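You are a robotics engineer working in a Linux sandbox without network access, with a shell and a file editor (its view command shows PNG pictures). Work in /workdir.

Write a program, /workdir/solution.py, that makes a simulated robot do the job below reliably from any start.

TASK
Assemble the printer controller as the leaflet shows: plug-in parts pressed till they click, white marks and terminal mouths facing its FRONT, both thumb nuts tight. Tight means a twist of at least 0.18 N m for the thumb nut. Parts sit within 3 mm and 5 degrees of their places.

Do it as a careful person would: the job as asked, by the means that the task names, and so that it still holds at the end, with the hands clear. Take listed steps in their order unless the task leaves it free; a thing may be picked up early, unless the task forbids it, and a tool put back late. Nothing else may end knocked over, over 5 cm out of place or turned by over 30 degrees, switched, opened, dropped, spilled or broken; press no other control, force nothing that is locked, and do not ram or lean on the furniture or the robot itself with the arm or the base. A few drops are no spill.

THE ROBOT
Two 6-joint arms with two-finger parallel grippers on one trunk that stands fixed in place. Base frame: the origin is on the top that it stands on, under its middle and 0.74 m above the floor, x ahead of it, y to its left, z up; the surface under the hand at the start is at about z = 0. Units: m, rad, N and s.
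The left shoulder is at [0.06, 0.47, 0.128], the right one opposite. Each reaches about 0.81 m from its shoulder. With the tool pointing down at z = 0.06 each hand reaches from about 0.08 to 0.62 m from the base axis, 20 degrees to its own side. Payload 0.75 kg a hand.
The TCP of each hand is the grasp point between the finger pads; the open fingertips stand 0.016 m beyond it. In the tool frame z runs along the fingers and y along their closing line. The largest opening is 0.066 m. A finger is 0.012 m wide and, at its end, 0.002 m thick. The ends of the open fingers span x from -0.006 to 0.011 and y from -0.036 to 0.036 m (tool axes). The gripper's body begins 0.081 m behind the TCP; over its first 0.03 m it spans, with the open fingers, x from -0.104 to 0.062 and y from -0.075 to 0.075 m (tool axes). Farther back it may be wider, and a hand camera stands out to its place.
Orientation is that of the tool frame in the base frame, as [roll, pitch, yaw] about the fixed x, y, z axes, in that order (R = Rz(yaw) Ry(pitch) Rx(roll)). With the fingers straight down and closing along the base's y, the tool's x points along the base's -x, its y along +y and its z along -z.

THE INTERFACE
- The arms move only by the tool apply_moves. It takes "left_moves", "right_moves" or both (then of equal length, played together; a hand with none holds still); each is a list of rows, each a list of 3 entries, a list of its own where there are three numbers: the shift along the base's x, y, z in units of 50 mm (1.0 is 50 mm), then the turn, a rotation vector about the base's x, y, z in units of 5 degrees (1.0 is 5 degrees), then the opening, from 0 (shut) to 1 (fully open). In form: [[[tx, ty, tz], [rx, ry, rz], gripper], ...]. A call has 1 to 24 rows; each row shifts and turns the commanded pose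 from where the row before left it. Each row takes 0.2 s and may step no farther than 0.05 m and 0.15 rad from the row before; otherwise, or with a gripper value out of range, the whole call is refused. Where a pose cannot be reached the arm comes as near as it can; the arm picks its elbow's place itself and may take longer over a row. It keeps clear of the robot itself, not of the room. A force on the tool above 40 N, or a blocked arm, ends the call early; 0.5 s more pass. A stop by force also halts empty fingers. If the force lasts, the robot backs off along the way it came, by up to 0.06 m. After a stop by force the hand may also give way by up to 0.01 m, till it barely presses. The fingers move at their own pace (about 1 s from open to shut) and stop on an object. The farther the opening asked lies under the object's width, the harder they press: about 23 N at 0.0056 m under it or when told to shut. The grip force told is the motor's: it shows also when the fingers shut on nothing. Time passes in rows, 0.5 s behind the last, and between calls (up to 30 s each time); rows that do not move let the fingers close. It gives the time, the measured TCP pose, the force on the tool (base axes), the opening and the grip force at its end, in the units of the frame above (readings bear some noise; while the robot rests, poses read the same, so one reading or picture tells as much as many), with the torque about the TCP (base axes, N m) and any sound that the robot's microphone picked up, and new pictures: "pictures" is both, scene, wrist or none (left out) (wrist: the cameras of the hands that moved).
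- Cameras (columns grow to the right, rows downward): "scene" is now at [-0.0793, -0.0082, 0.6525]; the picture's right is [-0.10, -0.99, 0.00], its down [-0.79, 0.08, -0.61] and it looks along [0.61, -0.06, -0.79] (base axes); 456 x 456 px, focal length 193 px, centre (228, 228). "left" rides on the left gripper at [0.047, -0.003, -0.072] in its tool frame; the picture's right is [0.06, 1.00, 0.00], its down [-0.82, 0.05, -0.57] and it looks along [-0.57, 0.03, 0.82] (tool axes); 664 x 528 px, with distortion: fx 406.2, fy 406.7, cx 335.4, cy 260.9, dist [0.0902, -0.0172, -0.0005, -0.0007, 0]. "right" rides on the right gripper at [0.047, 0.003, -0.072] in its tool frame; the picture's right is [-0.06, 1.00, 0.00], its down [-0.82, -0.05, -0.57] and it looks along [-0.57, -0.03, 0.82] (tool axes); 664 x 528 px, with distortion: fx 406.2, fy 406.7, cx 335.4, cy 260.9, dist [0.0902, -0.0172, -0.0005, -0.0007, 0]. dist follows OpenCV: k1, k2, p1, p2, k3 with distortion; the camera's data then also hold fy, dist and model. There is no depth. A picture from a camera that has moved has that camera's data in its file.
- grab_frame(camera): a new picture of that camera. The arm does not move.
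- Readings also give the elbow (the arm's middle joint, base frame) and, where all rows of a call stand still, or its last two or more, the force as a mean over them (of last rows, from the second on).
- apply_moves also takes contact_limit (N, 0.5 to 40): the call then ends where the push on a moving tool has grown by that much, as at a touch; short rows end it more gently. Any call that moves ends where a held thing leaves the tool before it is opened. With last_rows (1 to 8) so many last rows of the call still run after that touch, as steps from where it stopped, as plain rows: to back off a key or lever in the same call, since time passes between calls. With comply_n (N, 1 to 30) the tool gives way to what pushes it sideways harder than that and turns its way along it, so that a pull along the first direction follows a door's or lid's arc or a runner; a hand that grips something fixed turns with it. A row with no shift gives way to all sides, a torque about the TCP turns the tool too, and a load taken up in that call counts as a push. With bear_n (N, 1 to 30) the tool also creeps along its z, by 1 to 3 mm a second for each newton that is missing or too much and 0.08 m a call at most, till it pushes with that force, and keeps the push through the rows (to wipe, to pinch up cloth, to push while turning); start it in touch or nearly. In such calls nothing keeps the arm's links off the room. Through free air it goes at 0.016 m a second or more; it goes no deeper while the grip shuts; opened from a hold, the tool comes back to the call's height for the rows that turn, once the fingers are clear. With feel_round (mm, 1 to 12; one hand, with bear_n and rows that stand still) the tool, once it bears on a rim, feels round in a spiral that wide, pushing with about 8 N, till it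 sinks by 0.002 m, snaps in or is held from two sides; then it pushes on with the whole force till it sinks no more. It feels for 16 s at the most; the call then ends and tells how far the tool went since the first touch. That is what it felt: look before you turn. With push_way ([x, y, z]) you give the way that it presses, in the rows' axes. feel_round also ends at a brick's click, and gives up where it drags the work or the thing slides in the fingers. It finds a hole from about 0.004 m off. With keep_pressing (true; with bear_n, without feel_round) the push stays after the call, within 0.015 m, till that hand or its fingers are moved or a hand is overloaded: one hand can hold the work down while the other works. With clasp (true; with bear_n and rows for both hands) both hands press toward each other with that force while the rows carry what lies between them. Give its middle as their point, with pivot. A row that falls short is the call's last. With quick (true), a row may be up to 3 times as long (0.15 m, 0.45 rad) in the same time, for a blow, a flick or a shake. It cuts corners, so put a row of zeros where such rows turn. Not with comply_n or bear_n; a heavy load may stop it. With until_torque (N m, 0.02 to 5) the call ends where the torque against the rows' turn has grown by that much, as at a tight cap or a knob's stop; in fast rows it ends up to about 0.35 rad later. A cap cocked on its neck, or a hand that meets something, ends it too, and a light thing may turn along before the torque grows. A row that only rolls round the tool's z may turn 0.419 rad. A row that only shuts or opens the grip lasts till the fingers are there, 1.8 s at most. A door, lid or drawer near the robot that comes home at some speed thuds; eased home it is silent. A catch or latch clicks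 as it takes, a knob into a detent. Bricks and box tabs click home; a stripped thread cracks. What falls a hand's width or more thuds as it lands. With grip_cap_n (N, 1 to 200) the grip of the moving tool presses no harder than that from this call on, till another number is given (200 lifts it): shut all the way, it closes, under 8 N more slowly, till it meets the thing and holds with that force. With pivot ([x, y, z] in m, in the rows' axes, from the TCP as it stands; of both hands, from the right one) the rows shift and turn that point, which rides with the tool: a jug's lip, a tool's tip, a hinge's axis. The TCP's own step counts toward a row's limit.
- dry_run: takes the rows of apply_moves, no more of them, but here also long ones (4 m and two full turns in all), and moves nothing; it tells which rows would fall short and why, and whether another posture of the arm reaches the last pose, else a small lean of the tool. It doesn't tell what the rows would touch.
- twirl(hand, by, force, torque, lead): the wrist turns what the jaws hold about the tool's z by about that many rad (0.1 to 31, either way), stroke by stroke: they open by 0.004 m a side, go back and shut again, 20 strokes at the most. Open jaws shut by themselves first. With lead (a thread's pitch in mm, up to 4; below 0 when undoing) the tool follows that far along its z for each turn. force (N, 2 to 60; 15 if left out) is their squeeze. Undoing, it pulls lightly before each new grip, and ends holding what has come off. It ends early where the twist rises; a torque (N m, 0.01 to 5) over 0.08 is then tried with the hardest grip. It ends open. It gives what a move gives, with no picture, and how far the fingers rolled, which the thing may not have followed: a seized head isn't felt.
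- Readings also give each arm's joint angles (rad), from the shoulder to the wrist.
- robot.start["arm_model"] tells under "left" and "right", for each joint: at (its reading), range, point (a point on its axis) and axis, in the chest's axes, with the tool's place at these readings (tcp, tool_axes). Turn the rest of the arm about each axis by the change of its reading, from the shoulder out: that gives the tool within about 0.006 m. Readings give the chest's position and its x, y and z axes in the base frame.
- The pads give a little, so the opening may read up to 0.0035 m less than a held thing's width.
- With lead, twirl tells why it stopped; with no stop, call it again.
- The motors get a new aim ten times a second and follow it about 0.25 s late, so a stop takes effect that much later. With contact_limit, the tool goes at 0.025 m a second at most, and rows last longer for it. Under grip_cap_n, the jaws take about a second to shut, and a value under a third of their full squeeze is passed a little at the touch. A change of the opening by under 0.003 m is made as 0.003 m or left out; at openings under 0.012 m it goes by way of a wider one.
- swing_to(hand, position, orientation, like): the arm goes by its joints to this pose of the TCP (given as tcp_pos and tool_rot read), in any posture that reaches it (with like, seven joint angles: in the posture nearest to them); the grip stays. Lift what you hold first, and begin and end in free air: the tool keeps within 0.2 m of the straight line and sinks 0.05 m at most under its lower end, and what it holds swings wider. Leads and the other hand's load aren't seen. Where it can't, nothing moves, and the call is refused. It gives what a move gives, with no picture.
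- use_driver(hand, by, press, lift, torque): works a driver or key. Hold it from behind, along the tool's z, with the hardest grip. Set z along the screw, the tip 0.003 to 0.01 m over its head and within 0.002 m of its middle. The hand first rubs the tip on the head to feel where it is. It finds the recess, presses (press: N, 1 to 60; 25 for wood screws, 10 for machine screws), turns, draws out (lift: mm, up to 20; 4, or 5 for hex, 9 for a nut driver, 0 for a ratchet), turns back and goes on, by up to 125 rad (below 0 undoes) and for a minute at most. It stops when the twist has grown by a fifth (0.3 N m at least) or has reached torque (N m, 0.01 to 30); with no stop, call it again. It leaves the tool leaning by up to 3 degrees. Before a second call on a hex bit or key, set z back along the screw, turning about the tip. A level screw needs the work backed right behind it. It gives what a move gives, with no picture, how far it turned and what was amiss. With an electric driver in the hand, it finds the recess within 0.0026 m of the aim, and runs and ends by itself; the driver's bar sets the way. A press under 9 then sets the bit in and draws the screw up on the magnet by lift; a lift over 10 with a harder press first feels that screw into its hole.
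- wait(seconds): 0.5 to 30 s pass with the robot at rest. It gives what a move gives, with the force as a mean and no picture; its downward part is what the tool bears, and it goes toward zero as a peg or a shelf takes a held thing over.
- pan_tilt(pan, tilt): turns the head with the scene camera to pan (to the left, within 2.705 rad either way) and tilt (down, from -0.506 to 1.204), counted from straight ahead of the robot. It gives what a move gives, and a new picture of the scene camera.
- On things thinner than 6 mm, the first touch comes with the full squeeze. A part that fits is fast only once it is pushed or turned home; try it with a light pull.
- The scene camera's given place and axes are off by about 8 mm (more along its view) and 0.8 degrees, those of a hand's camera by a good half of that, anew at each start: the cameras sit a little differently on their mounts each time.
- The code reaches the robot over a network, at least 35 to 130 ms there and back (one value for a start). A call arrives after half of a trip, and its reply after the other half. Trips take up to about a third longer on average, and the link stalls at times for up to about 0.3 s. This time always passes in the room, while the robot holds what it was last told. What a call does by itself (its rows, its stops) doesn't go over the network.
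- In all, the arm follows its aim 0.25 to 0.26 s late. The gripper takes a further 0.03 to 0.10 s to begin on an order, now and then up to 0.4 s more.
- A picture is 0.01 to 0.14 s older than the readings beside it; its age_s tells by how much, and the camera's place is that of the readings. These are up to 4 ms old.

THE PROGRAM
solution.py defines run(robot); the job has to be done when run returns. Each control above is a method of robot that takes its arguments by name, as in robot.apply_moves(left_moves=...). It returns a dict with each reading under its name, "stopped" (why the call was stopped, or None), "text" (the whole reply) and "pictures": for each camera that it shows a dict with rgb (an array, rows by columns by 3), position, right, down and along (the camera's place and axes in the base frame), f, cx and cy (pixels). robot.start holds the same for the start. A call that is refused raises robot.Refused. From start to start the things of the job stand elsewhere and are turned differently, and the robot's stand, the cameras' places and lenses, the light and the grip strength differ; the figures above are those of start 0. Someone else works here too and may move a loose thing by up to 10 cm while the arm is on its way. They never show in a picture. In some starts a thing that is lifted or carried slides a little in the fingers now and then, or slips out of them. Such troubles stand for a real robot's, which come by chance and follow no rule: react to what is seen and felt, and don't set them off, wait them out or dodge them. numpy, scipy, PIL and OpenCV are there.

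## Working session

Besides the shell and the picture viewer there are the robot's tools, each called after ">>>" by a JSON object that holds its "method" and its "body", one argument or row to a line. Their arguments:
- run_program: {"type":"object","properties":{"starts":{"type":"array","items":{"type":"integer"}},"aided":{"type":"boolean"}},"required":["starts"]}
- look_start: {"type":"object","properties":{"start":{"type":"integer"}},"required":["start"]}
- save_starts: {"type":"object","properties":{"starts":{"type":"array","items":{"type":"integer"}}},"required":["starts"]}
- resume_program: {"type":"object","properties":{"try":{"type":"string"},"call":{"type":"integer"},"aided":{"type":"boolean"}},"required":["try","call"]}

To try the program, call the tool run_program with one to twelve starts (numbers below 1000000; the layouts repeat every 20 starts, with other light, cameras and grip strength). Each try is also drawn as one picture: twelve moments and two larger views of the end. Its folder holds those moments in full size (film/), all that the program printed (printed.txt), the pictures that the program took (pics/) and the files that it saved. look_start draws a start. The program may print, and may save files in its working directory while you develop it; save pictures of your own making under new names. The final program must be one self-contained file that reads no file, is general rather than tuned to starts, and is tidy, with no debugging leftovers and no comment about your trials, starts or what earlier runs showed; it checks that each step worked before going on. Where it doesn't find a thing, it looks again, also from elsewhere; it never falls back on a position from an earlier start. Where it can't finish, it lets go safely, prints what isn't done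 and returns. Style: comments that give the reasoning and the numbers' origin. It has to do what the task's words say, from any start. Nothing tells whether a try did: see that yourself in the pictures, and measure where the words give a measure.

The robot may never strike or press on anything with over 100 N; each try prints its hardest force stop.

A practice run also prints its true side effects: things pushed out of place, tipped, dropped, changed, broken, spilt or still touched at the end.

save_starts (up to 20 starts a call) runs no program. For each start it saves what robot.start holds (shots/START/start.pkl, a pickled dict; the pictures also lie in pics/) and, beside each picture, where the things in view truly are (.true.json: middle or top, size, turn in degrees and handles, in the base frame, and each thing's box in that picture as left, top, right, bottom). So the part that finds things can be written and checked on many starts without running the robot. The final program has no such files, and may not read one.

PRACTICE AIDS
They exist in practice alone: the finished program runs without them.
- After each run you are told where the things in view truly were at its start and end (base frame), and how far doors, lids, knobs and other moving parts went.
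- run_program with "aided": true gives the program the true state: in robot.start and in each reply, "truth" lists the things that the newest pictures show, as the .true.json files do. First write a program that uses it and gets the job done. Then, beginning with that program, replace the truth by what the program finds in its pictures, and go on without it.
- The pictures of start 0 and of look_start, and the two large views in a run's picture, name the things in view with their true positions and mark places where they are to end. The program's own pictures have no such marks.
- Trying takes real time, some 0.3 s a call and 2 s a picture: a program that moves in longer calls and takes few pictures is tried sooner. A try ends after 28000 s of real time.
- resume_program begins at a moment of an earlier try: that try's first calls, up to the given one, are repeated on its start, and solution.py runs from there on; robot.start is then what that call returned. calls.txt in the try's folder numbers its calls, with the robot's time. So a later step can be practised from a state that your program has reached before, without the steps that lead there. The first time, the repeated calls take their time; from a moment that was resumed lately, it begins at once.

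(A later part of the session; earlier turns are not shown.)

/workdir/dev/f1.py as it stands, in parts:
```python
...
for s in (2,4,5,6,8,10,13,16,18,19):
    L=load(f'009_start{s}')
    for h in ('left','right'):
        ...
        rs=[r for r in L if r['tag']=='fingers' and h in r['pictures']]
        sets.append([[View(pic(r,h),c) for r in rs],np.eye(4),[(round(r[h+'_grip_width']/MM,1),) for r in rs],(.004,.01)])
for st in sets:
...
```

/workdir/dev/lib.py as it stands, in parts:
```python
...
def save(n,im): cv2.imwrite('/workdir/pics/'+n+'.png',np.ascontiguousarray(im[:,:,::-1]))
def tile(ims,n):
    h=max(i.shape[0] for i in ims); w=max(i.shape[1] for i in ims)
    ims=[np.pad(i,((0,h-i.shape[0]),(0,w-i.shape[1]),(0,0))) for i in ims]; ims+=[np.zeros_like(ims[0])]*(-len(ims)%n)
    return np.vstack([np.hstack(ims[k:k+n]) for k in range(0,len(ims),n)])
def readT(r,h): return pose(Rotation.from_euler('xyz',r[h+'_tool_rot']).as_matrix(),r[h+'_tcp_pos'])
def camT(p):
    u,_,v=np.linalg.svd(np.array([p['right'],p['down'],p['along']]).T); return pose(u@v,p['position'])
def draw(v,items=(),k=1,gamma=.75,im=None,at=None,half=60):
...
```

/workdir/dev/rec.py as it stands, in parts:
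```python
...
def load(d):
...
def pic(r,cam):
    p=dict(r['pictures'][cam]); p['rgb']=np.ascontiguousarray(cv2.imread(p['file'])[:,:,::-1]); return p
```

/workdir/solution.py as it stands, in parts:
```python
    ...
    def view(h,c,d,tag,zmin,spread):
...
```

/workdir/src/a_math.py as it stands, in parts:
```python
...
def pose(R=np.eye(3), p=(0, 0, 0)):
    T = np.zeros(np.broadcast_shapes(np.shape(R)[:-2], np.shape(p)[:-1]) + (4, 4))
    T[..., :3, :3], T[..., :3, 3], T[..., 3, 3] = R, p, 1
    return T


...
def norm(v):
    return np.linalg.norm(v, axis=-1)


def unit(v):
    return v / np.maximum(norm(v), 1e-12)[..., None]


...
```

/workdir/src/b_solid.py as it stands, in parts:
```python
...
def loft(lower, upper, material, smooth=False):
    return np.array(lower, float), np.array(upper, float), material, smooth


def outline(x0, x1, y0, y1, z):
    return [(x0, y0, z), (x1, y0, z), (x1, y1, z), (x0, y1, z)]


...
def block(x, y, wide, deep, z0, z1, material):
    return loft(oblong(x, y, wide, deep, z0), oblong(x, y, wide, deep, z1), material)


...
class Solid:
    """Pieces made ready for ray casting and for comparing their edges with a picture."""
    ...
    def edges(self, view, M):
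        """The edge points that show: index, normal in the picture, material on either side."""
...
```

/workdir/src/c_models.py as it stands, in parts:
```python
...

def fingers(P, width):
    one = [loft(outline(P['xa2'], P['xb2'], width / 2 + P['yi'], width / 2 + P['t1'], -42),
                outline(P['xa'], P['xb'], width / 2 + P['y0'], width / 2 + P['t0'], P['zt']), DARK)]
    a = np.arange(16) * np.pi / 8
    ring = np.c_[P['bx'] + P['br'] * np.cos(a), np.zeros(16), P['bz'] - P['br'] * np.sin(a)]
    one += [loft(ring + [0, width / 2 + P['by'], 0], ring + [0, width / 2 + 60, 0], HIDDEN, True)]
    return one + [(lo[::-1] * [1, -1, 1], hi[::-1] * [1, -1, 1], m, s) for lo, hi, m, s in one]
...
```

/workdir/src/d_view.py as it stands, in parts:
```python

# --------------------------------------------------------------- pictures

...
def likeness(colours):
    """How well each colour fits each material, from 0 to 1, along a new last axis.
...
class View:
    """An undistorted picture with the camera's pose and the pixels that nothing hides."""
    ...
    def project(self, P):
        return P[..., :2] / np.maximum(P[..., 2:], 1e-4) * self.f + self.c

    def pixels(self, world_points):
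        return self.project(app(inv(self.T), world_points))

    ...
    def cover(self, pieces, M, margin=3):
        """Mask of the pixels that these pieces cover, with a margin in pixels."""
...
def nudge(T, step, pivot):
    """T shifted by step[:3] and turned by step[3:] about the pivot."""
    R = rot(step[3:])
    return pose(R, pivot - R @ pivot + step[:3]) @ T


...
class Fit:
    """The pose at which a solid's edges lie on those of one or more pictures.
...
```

View /workdir/pics/a.png

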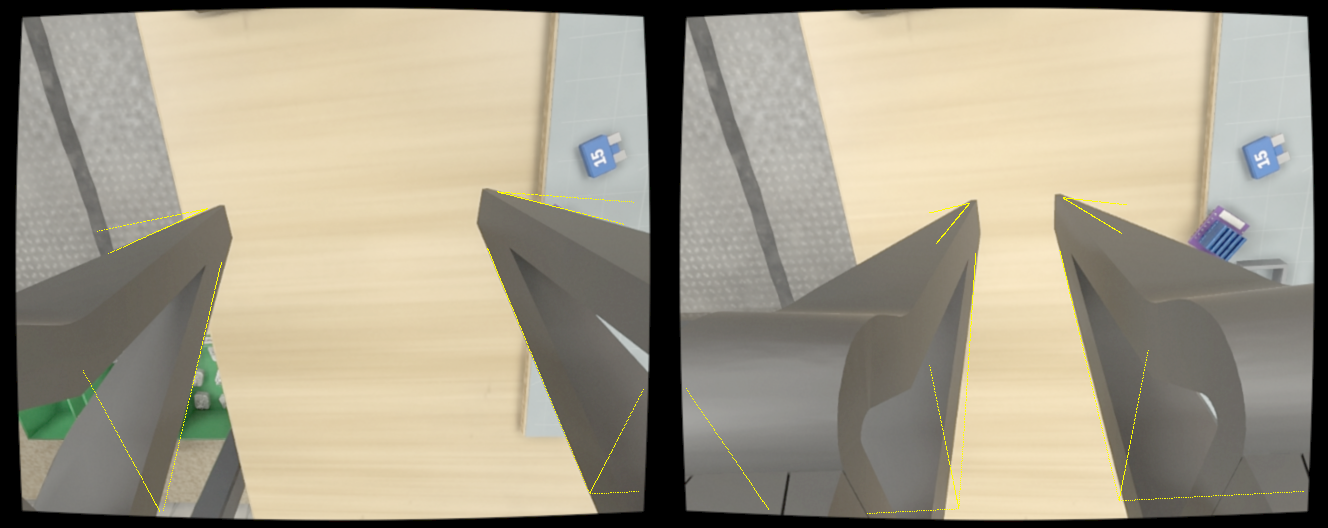

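```bash
cd /workdir/dev; cat > f2.py <<'E'
from lib import *
# polyline model: D (upper outer edge) - A' - A - B - C (lower inner edge)
def poly(p,w,s):
    xa,xb,zt,t0,xa2,yi,xb2,t1=p
    return np.array([[xb2,s*(w/2+t1),-42],[xb,s*(w/2+t0),zt],[xb,s*w/2,zt],[xa,s*w/2,zt],[xa2,s*(w/2+yi),-42]])*MM
sets=[]
for s in (2,4,5,6,8,10,13,16,18,19):
    L=load(f'009_start{s}')
    for h in ('left','right'):
        Cs=np.array([inv(readT(r,h))@camT(r['pictures'][h]) for r in L if h in r['pictures']])
        c=pose(Rotation.from_matrix(Cs[:,:3,:3]).mean().as_matrix(),Cs[:,:3,3].mean(0)); obs=[]
        for r in [r for r in L if r['tag']=='fingers' and h in r['pictures']][:3]:
            v=View(pic(r,h),c); g=v.rgb.astype(np.float32).mean(2); big=cv2.resize(g,None,fx=3,fy=3,interpolation=cv2.INTER_LINEAR)
            bg=np.median(g[120:260,310:350]); fg=np.percentile(g[250:400,60:600],25)
            m=(big<(bg+fg)/2).astype(np.uint8); m[:130*3]=0; m=cv2.morphologyEx(m,cv2.MORPH_OPEN,np.ones((3,3)))
            cs=sorted(cv2.findContours(m,cv2.RETR_EXTERNAL,cv2.CHAIN_APPROX_NONE)[0],key=len)[-2:]; P=(np.vstack(cs)[::4,0]+.5)/3-.5
            P=P[(P[:,1]>135)&(P[:,1]<490)&(P[:,0]>120)&(P[:,0]<600)]
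            obs.append((v,r[h+'_grip_width']/MM,P))
        sets.append((c,obs))
def res(p,x,st):
    out=[]; T=nudge(np.eye(4),x*np.repeat([MM,DEG],3),np.zeros(3))
    for v,w,P in st[1]:
        d=[]; e=[]
        for s in(-1,1):
            Q=poly(p,w,s); Q[0]=Q[1]+(Q[0]-Q[1])*.45; q=v.pixels(app(T,Q))
            for a,b in zip(q,q[1:]):
                t=np.clip((P-a)@(b-a)/((b-a)@(b-a)),0,1); dd=norm(P-a-t[:,None]*(b-a)); n=unit(b-a)[::-1]*[1,-1]
                d.append(dd); e.append(dd*np.sign((P-a)@n))
        j=np.argmin(d,0); out.append(np.array(e)[j,np.arange(len(j))])
    return np.concatenate(out)
p=np.array([-2,7,15.5,2,-26,3.5,25,35.]); xs=np.zeros((len(sets),6)); pr=np.repeat([1/3.,1/.4],3)*3
for sc in (10,4,2,1,1,.7,.7,.7):
    for k,st in enumerate(sets): xs[k]=least_squares(lambda x:np.r_[res(p,x,st),x*pr],xs[k],loss='arctan',f_scale=sc,max_nfev=6).x
    if sc<5:
        # joint step
        H=np.eye(8)*.01; g=np.zeros(8); keep=[]
        for k,st in enumerate(sets):
            e=res(p,xs[k],st); W=1/(1+(e/sc)**2)**2
            A=np.array([(res(p,xs[k]+d,st)-e)/.01 for d in np.eye(6)*.01]).T.clip(-50,50); B=np.array([(res(p+d,xs[k],st)-e)/.01 for d in np.eye(8)*.01]).T.clip(-50,50)
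            Ai=np.linalg.inv(A.T@(A*W[:,None])+np.diag(pr**2)); C=A.T@(B*W[:,None]); b=-A.T@(W*e)-pr**2*xs[k]; H+=B.T@(B*W[:,None])-C.T@Ai@C; g+=-B.T@(W*e)-C.T@Ai@b; keep.append((Ai,C,b))
        dp=np.linalg.solve(H,g); p+=dp
        for k,(Ai,C,b) in enumerate(keep): xs[k]+=Ai@(b-C@dp)
    print(sc,p,np.round([np.mean(abs(res(p,xs[k],st))<.7) for k,st in enumerate(sets)],2)[:10])
print(xs[:8],xs.mean(0),xs.std(0)); pickle.dump((p,xs),open('/tmp/fing.pkl','wb'))
ims=[]
for v,w,P in sets[3][1][::2]:
    im=draw(v,gamma=.6)
    for s in(-1,1): cv2.polylines(im,[np.int32(v.pixels(app(nudge(np.eye(4),xs[3]*np.repeat([MM,DEG],3),np.zeros(3)),poly(p,w,s)))*16)],False,(255,0,0),1,cv2.LINE_AA,4)
    ims.append(im[150:])
save('a',tile(ims,2))
E
time python3 f2.py
```

```text
10 [ -2.    7.   15.5   2.  -26.    3.5  25.   35. ] [0.08 0.04 0.09 0.13 0.13 0.09 0.05 0.05 0.1  0.14]
4 [ -3.47   5.47  18.18   3.04 -26.64   4.26  22.17  34.49] [0.15 0.21 0.21 0.2  0.23 0.11 0.2  0.12 0.14 0.15]
2 [ -1.27   7.95  19.8    3.24 -24.22   4.91  22.85  34.71] [0.24 0.31 0.25 0.23 0.32 0.19 0.21 0.21 0.25 0.32]
1 [ -1.42   8.13  18.31   3.02 -23.44   5.3   19.99  36.93] [0.28 0.35 0.28 0.29 0.38 0.22 0.23 0.31 0.3  0.43]
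1 [ -1.44   8.26  18.36   2.78 -23.63   5.75  18.45  37.43] [0.33 0.44 0.33 0.38 0.43 0.33 0.28 0.38 0.34 0.51]
0.7 [ -1.47   8.32  17.5    2.41 -23.16   5.89  17.83  37.33] [0.38 0.58 0.4  0.41 0.64 0.41 0.32 0.48 0.37 0.58]
0.7 [ -1.56   8.29  17.19   2.06 -23.03   5.94  18.    35.89] [0.43 0.64 0.42 0.44 0.65 0.47 0.39 0.56 0.41 0.71]
0.7 [ -1.62   8.31  17.27   1.76 -23.2    5.98  17.99  35.17] [0.44 0.65 0.43 0.46 0.68 0.49 0.43 0.58 0.42 0.72]
[[-4.54  1.63  2.44 -0.05 -0.26 -0.24]
 [ 6.6   2.28  1.49 -0.15  0.27 -0.11]
 [-4.05 -2.18  6.09  0.48 -0.04 -0.23]
 [-7.3   4.1   5.37 -0.03  0.03 -0.61]
 [ 5.22  1.39 -4.18  0.26 -0.16 -0.42]
 [ 1.78 -4.03 -5.77 -0.22  0.24 -0.15]
 [ 0.39  1.79 -7.96  0.43  0.04  0.11]
 [-1.32 -4.66 -0.52 -0.06  0.19 -0.12]] [ 0.05  1.78 -1.37  0.04  0.01 -0.13] [4.14 3.06 5.4  0.28 0.21 0.22]
real	0m20.153s
user	0m20.155s
sys	0m0.220s
```

View /workdir/pics/a.png

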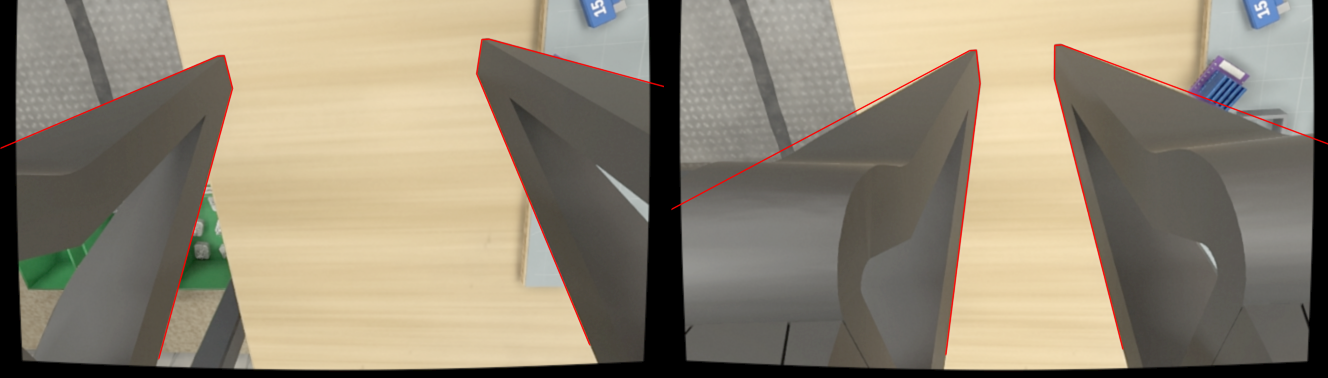

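```bash
cd /workdir/dev; sed -i 's/^p=np.array(\[-2,7,15.5,2,-26,3.5,25,35.\]); xs=np.zeros((len(sets),6));/p,xs=pickle.load(open("\/tmp\/fing.pkl","rb"));/; s/for sc in (10,4,2,1,1,.7,.7,.7):/for sc in (3,3,3,2,2,2,2,1.5,1.5,1,1,1,1,.7,.7,.7):/; s/\.clip(-50,50)/.clip(-30,30)/g' f2.py; time python3 f2.py | tail -12
```

```text
1 [ -1.42   8.67  20.28   1.45 -24.14   6.31  19.09  34.44] [0.46 0.67 0.45 0.49 0.68 0.51 0.47 0.62 0.48 0.75]
0.7 [ -1.46   8.62  19.63   1.45 -23.94   6.24  18.95  34.13] [0.46 0.67 0.45 0.49 0.68 0.51 0.47 0.62 0.48 0.75]
0.7 [ -1.68   8.38  19.38   1.47 -24.1    6.22  18.77  33.66] [0.46 0.67 0.45 0.49 0.68 0.51 0.47 0.62 0.48 0.75]
0.7 [ -1.75   8.3   19.15   1.48 -24.07   6.19  18.79  33.24] [0.46 0.67 0.45 0.49 0.68 0.51 0.47 0.62 0.48 0.75]
[[-4.42  1.6   0.53 -0.09 -0.24 -0.33]
 [ 6.71  2.27 -0.38 -0.16  0.23 -0.12]
 [-3.92 -2.18  4.3   0.46 -0.03 -0.29]
 [-7.17  4.08  3.5  -0.06  0.1  -0.69]
 [ 5.4   1.45 -5.96  0.32 -0.19 -0.26]
 [ 1.9  -4.05 -7.63 -0.25  0.22 -0.2 ]
 [ 0.51  1.8  -9.91  0.43  0.12  0.09]
 [-1.18 -4.68 -2.35 -0.09  0.21 -0.18]] [ 0.19  1.78 -3.24  0.04  0.02 -0.15] [4.14 3.07 5.41 0.29 0.21 0.23]
real	0m32.979s
user	0m32.777s
sys	0m0.246s
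```

View /workdir/pics/a.png

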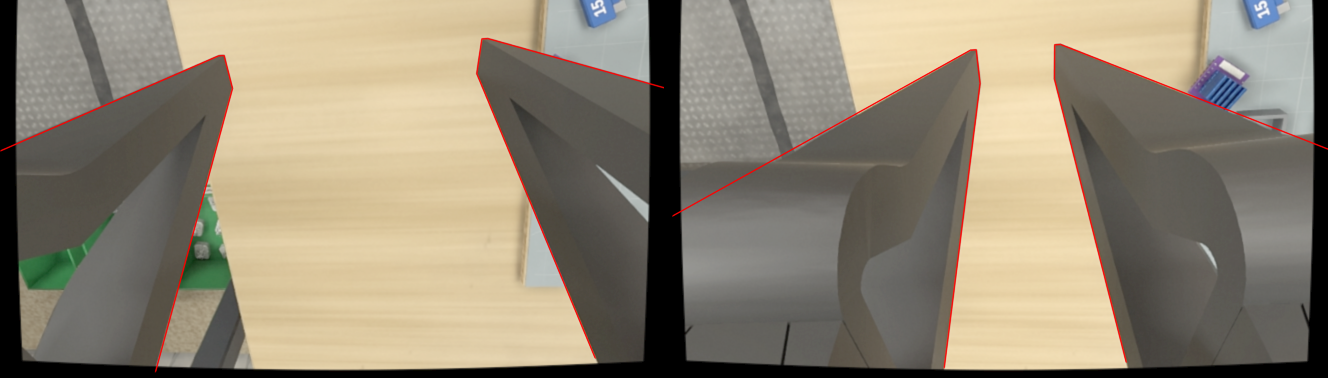

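```bash
cd /workdir/src; python3 - <<'E'
s=open('c_models.py').read()
i=s.index("def fingers(P, width)")
s=s[:i]+'''def finger_section(z, width):
    """A finger's cross-section at the tool's z: it widens from its tip toward the slide."""
    back = 16 - z
    return outline(-1.6 - .366 * back, 8.5 + .172 * back,
                   width / 2 + .1 * back, width / 2 + 1.5 + .52 * back, z)


def fingers(width):
    """Both fingers in the tool frame at this opening (mm). Only their ends have clear edges."""
    a = np.arange(16) * np.pi / 8
    ring = np.c_[20 + 9.5 * np.cos(a), np.full(16, width / 2), -40 - 9.5 * np.sin(a)]
    one = [loft(finger_section(-24, width), finger_section(16, width), DARK),
           loft(finger_section(-62, width), finger_section(-24, width), HIDDEN),
           loft(ring + [0, 5, 0], ring + [0, 60, 0], HIDDEN, True),
           block(2, width / 2 + 42, 54, 60, -64, -42, HIDDEN)]
    return one + [(lo[::-1] * [1, -1, 1], hi[::-1] * [1, -1, 1], m, s) for lo, hi, m, s in one]
'''
open('c_models.py','w').write(s)
s=open('d_view.py').read()
s+='''

def grid(*axes):
    return np.stack(np.meshgrid(*axes, indexing="ij"), -1).reshape(-1, len(axes))


def best_changes(view, things, changes, count=1):
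    """Of many changes to the camera frame, those under which the things' colours fall into place.

    things are pairs of a solid and its pose. The test is a coarse one, made a
    few pixels to either side of each edge, to bring Fit within its reach.
    """
    points, normals, materials = [], [], []
    for solid, T in things:
        M = inv(view.T) @ T
        i, normal, material = solid.edges(view, M)
        keep = material[0] != material[1]
        points.append(app(M, solid.points[i[keep]]))
        normals.append(normal[keep])
        materials.append(material.T[keep])
    points, normals, materials = np.vstack(points), np.vstack(normals), np.vstack(materials)
    if len(points) < 20:
        return []
    few = np.linspace(0, len(points) - 1, min(len(points), 250)).astype(int)
    points, normals, (a, b) = points[few], normals[few], materials[few].T
    fits = likeness(cv2.GaussianBlur(view.rgb, (0, 0), 1.5)[::2, ::2] / view.white) * view.free[::2, ::2, None]
    scores = []
    for some in np.array_split(changes, len(changes) // 1000 + 1):
        px, score = view.project(app(some, points)), 0
        for side in (-1, 1):
            u, v = np.moveaxis(np.clip(px + 3 * side * normals, 0, view.size - 1).astype(int) // 2, -1, 0)
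            score = score + side * (fits[v, u, b] - fits[v, u, a]).mean(1)
        scores.append(score)
    scores, best = np.concatenate(scores), []
    probe = view.project(app(changes, points[::50]))
    for _ in range(count):
        k = scores.argmax()
        best.append(changes[k])
        scores[norm(probe - probe[k]).max(1) < 15] = -9
    return best
'''
open('d_view.py','w').write(s)
E
cd ../dev; cat > f3.py <<'E'
from lib import *
p,xs=pickle.load(open('/tmp/fing.pkl','rb')); k=0; ims=[]
for s in (2,4,5,6,8,10,13,16,18,19):
    L=load(f'009_start{s}')
    for h in ('left','right'):
        Cs=np.array([inv(readT(r,h))@camT(r['pictures'][h]) for r in L if h in r['pictures']])
        c=pose(Rotation.from_matrix(Cs[:,:3,:3]).mean().as_matrix(),Cs[:,:3,3].mean(0)); out=[]; t=time.time()
        for j,r in enumerate([r for r in L if r['tag']=='fingers' and h in r['pictures']]):
            v=View(pic(r,h),c); w=r[h+'_grip_width']/MM; S=Solid(fingers(w),.3)
            if j==0:
                a=np.arange(-12,12.1,1.); ch=best_changes(v,[(S,np.eye(4))],pose(p=grid(a,a,a[::2]*1.5)*MM))[0]; T=c@ch@inv(c)
            f=Fit(S,[v],T,(8,5,3,2),(.004,.006),np.array([0,0,.01])); T=f.T if j==0 else T
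            out.append(np.r_[(app(f.T,[.003,0,.016])-[.003,0,.016])/MM,f.agreed])
            if s==4 and j in(0,2):
                im=draw(v,[(S,f.T)],gamma=.6); m=v.cover(fingers(w),inv(c)@f.T,4); im[cv2.morphologyEx(m,cv2.MORPH_GRADIENT,np.ones((2,2)))>0]=(255,0,0); ims.append(im[150:])
        print(s,h,xs[k][:3]+[0,0,3.2],np.array(out).ravel(),'%.1f'%(time.time()-t)); k+=1
save('a',tile(ims,2))
E
python3 f3.py
```

```text
2 left [-4.42  1.6   3.73] [-4.53  1.67  3.87  0.69 -4.58  1.66  3.88  0.66 -4.64  1.62  3.87  0.69 -4.22  1.55  2.88  0.71] 0.4
2 right [6.71 2.27 2.82] [6.61 2.32 2.75 0.72 6.54 2.33 2.83 0.71 6.39 2.33 3.14 0.68 6.2  2.34 3.54 0.65] 0.4
4 left [-3.92 -2.18  7.5 ] [-3.94 -2.3   7.75  0.68 -4.12 -2.31  8.05  0.69 -4.4  -2.33  8.57  0.78 -5.9  -2.37 11.8   0.68] 0.4
4 right [-7.17  4.08  6.7 ] [-7.25  4.09  6.67  0.7  -7.42  4.08  6.91  0.68 -7.71  4.09  7.42  0.7  -9.18  4.16 10.35  0.67] 0.4
5 left [ 5.4   1.45 -2.76] [ 5.24  1.38 -2.78  0.74  5.1   1.36 -2.62  0.7   4.59  1.4  -1.41  0.68  3.68  1.47  0.77  0.67] 0.3
5 right [ 1.9  -4.05 -4.43] [ 1.85 -3.93 -4.54  0.7   1.75 -3.95 -4.43  0.68  1.27 -4.02 -3.46  0.69  0.75 -4.09 -2.36  0.69] 0.3
6 left [ 0.51  1.8  -6.71] [ 0.43  1.7  -6.6   0.67  0.45  1.68 -6.78  0.7   0.49  1.66 -6.98  0.74  0.51  1.62 -7.07  0.72] 0.3
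6 right [-1.18 -4.68  0.85] [-1.27 -4.67  0.81  0.7  -1.31 -4.68  0.81  0.68 -1.37 -4.67  0.81  0.69 -1.91 -4.76  1.94  0.71] 0.3
8 left [-9.17  1.39  1.03] [ -9.38   1.36   1.42   0.66  -9.26   1.32   1.14   0.76  -9.13   1.31   0.78   0.75 -10.66   1.34   3.54   0.73] 0.3
8 right [ 7.16  5.56 -1.88] [ 6.98  5.76 -1.8   0.73  6.95  5.77 -1.92  0.71  7.    5.77 -2.19  0.74  5.56  5.92  1.71  0.66] 0.3
10 left [ 2.9   6.53 -6.97] [ 2.81  6.52 -7.02  0.7   2.72  6.49 -7.08  0.69  2.45  6.54 -6.59  0.7   2.75  6.45 -7.22  0.78] 0.3
10 right [ 1.54 -1.16 -0.96] [ 1.49 -1.12 -1.1   0.7   1.44 -1.12 -1.08  0.68  1.07 -1.17 -0.3   0.69  1.33 -1.12 -1.02  0.67] 0.3
13 left [-1.87  5.38  9.  ] [-2.08  5.53  9.38  0.68 -1.93  5.49  8.83  0.68 -2.31  5.55  9.68  0.68 -3.    5.66 11.27  0.68] 0.4
13 right [-0.3   0.33 -4.54] [-0.33  0.25 -4.61  0.7  -0.12  0.26 -5.1   0.67 -0.54  0.24 -4.31  0.68 -1.66  0.2  -2.04  0.69] 0.3
16 left [2.25 0.31 2.81] [2.15 0.26 2.83 0.77 2.13 0.23 2.68 0.68 1.97 0.26 3.01 0.67 2.   0.23 2.83 0.66] 0.4
16 right [ 3.14  0.39 -5.68] [ 2.98  0.45 -5.72  0.69  3.02  0.47 -5.91  0.68  2.95  0.47 -5.87  0.66  3.26  0.51 -6.74  0.68] 0.3
18 left [-3.02  4.73  7.47] [-2.96  4.66  7.47  0.66 -3.04  4.65  7.57  0.7  -3.13  4.65  7.64  0.75 -4.46  4.82 10.51  0.7 ] 0.3
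18 right [ 0.87  3.39 -2.37] [ 0.75  3.52 -2.43  0.71  0.65  3.53 -2.3   0.69  0.53  3.53 -2.13  0.73 -1.24  3.58  1.77  0.67] 0.4
19 left [0.53 5.38 4.3 ] [0.31 5.34 4.63 0.77 0.33 5.33 4.33 0.71 0.24 5.32 4.46 0.69 0.77 5.21 3.09 0.73] 0.3
19 right [  1.9    3.04 -10.68] [  1.75   3.   -10.74   0.7    1.83   3.01 -11.     0.71   1.82   3.   -11.08   0.75   2.04   3.03 -11.62   0.69] 0.3
```

View /workdir/pics/a.png

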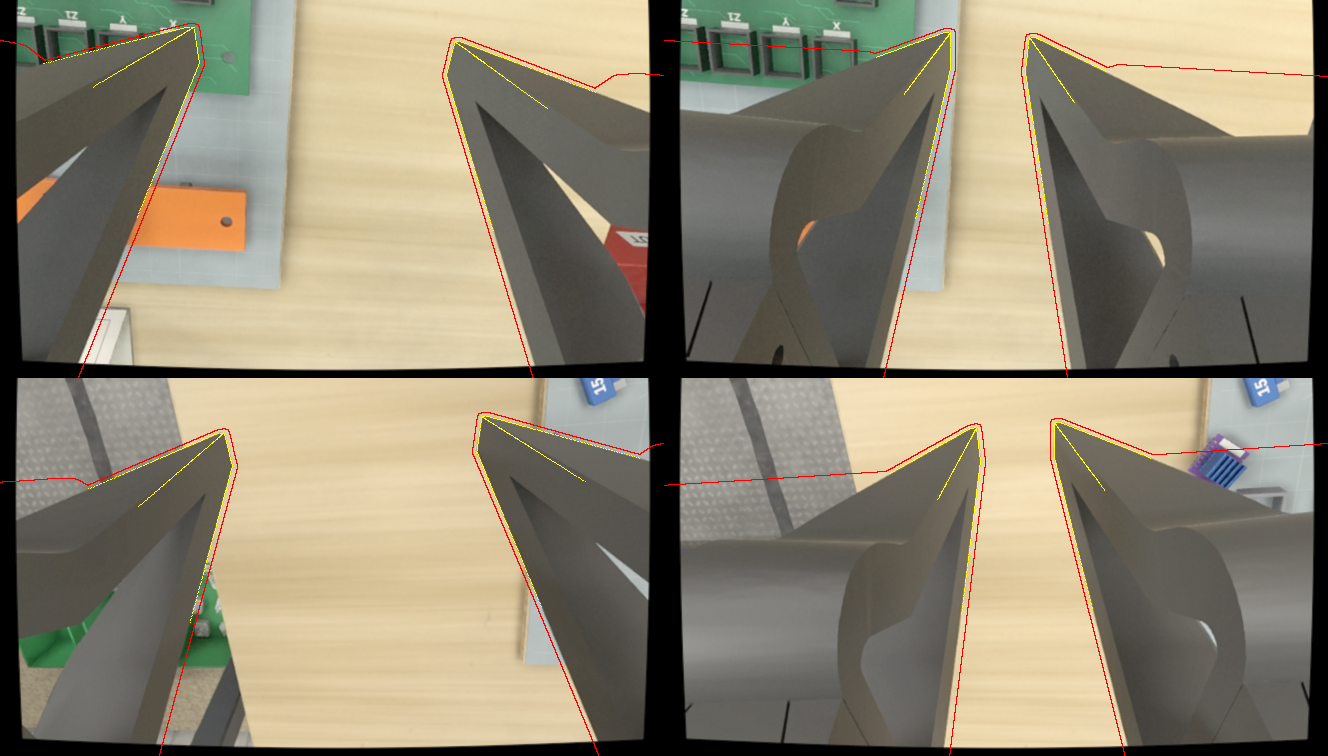

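```bash
cd /workdir/dev; sed -i 's/ring = np.c_\[20 + 9.5 \* np.cos(a), np.full(16, width \/ 2), -40 - 9.5 \* np.sin(a)\]/ring = np.c_[15.5 + 9.5 * np.cos(a), np.full(16, width \/ 2), -43 - 9.5 * np.sin(a)]/; s/block(2, width \/ 2 + 42, 54, 60, -64, -42, HIDDEN)/block(-2, width \/ 2 + 38, 50, 60, -64, -46, HIDDEN)/' ../src/c_models.py; python3 - <<'E'
from lib import *
import json
seen=set()
for f in sorted(glob.glob('../shots/*/pics/*.true.json')):
    s=f.split('/')[2]; ts=json.load(open(f))['things']
    for t in ts:
        if ('leaflet' in t['name'] or 'kit' in t['name']) and (s,t['name']) not in seen: seen.add((s,t['name'])); print(s,t) if len(seen)<5 else print(s,t['name'][11:14],t['centre'],t['yaw'],end='; ')
ims=[]
for s,k in ((4,None),(6,None)):
    L=load(f'009_start{s}'); r=[r for r in L if r['tag']=='scene'][0]; ims.append(cv2.resize(pic(r,'scene')['rgb'][70:220,140:310],None,fx=3,fy=3,interpolation=cv2.INTER_CUBIC))
ims.append(pickle.load(open('../shots/16/start.pkl','rb'))['pictures']['right']['rgb'][::-1,::-1][:450,:500])
save('a',tile(ims,3))
print(sorted({t['name'] for f in glob.glob('../shots/*/pics/*.true.json') for t in json.load(open(f))['things']}))
E
```

```text
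18 {'name': 'controller kit board', 'centre': [0.34, 0.0, 0.01], 'size': [0.74, 0.3, 0.019], 'yaw': -90.0, 'tilt': 0, 'foot_top_z': [0.0, 0.019], 'box': [-20, -20, 689, 259]}
['bridge pillar', 'controller chassis', 'controller kit board', 'fan bridge', 'flat fuse', 'main board', 'motor driver', 'network module', 'terminal block', 'thumb nut']
```

View /workdir/pics/a.png

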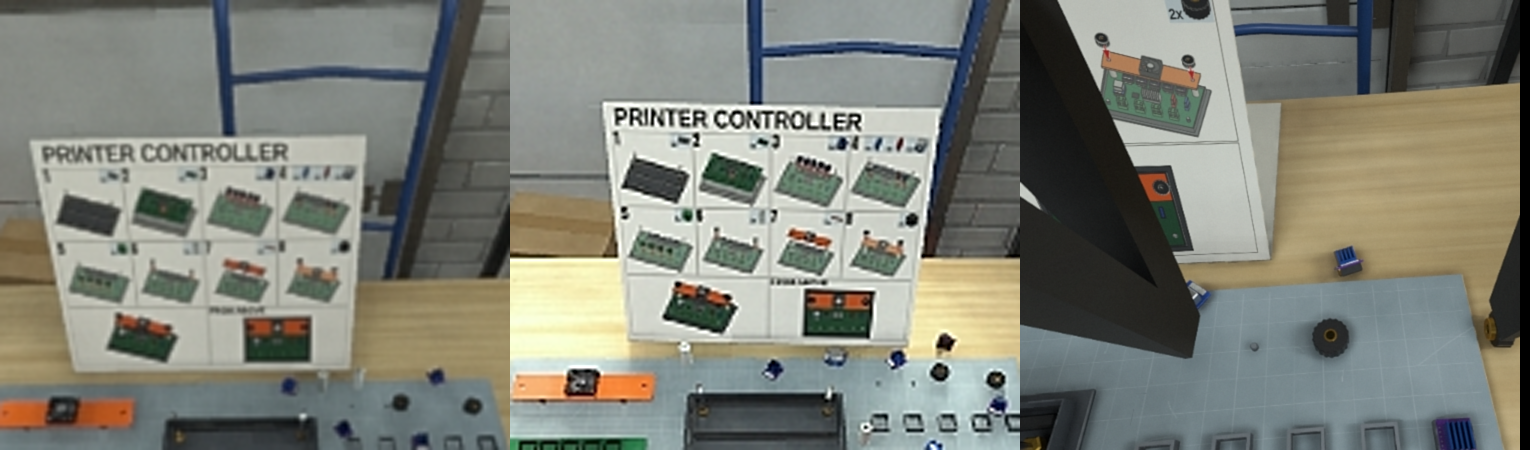

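```bash
cd /workdir; ls -la src dev; wc -l src/*
```

```text
dev:
total 196
drwxr-xr-x 3 agent agent  4096 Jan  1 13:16 .
drwxr-xr-x 8 agent agent  4096 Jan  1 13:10 ..
-rw-r--r-- 1 agent agent  4922 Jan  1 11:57 Ms1.pkl
-rw-r--r-- 1 agent agent  4922 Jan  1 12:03 Msk1.pkl
-rw-r--r-- 1 agent agent  1230 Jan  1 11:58 Pboard.pkl
-rw-r--r-- 1 agent agent   602 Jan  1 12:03 Pkit.pkl
drwxr-xr-x 2 agent agent  4096 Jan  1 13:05 __pycache__
-rw-r--r-- 1 agent agent  2625 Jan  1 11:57 ba0.py
-rw-r--r-- 1 agent agent  3857 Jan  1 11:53 base0.py
-rw-r--r-- 1 agent agent  1410 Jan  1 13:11 c1.py
-rw-r--r-- 1 agent agent  4486 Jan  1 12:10 cal0.py
-rw-r--r-- 1 agent agent  1025 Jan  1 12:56 e1.py
-rw-r--r-- 1 agent agent   673 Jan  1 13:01 e2.py
-rw-r--r-- 1 agent agent 50396 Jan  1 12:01 err.pkl
-rw-r--r-- 1 agent agent  1015 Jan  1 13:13 f1.py
-rw-r--r-- 1 agent agent  3130 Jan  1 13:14 f2.py
-rw-r--r-- 1 agent agent  1193 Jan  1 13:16 f3.py
-rw-r--r-- 1 agent agent  7797 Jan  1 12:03 geo0.py
-rw-r--r-- 1 agent agent  3453 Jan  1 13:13 lib.py
-rw-r--r-- 1 agent agent   684 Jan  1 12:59 plot.py
-rw-r--r-- 1 agent agent  1577 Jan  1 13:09 rec.py
-rw-r--r-- 1 agent agent  1364 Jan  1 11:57 t1.py
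-rw-r--r-- 1 agent agent  2006 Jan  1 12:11 t10.py
-rw-r--r-- 1 agent agent   763 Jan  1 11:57 t2.py
-rw-r--r-- 1 agent agent  1594 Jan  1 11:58 t3.py
-rw-r--r-- 1 agent agent  1496 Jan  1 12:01 t4.py
-rw-r--r-- 1 agent agent  1316 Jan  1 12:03 t5.py
-rw-r--r-- 1 agent agent   811 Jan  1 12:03 t6.py
-rw-r--r-- 1 agent agent   915 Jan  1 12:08 t7.py
-rw-r--r-- 1 agent agent  1163 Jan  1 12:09 t8.py
-rw-r--r-- 1 agent agent  2889 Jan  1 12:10 t9.py
-rw-r--r-- 1 agent agent   292 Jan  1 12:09 xl1.pkl
-rw-r--r-- 1 agent agent   292 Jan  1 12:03 xr1.pkl

src:
total 36
drwxr-xr-x 2 agent agent  4096 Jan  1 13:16 .
drwxr-xr-x 8 agent agent  4096 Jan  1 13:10 ..
-rw-r--r-- 1 agent agent  3940 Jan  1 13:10 a_math.py
-rw-r--r-- 1 agent agent  6344 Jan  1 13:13 b_solid.py
-rw-r--r-- 1 agent agent  3479 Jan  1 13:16 c_models.py
-rw-r--r-- 1 agent agent 10178 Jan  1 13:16 d_view.py
  124 src/a_math.py
  123 src/b_solid.py
   60 src/c_models.py
  216 src/d_view.py
  523 total
```

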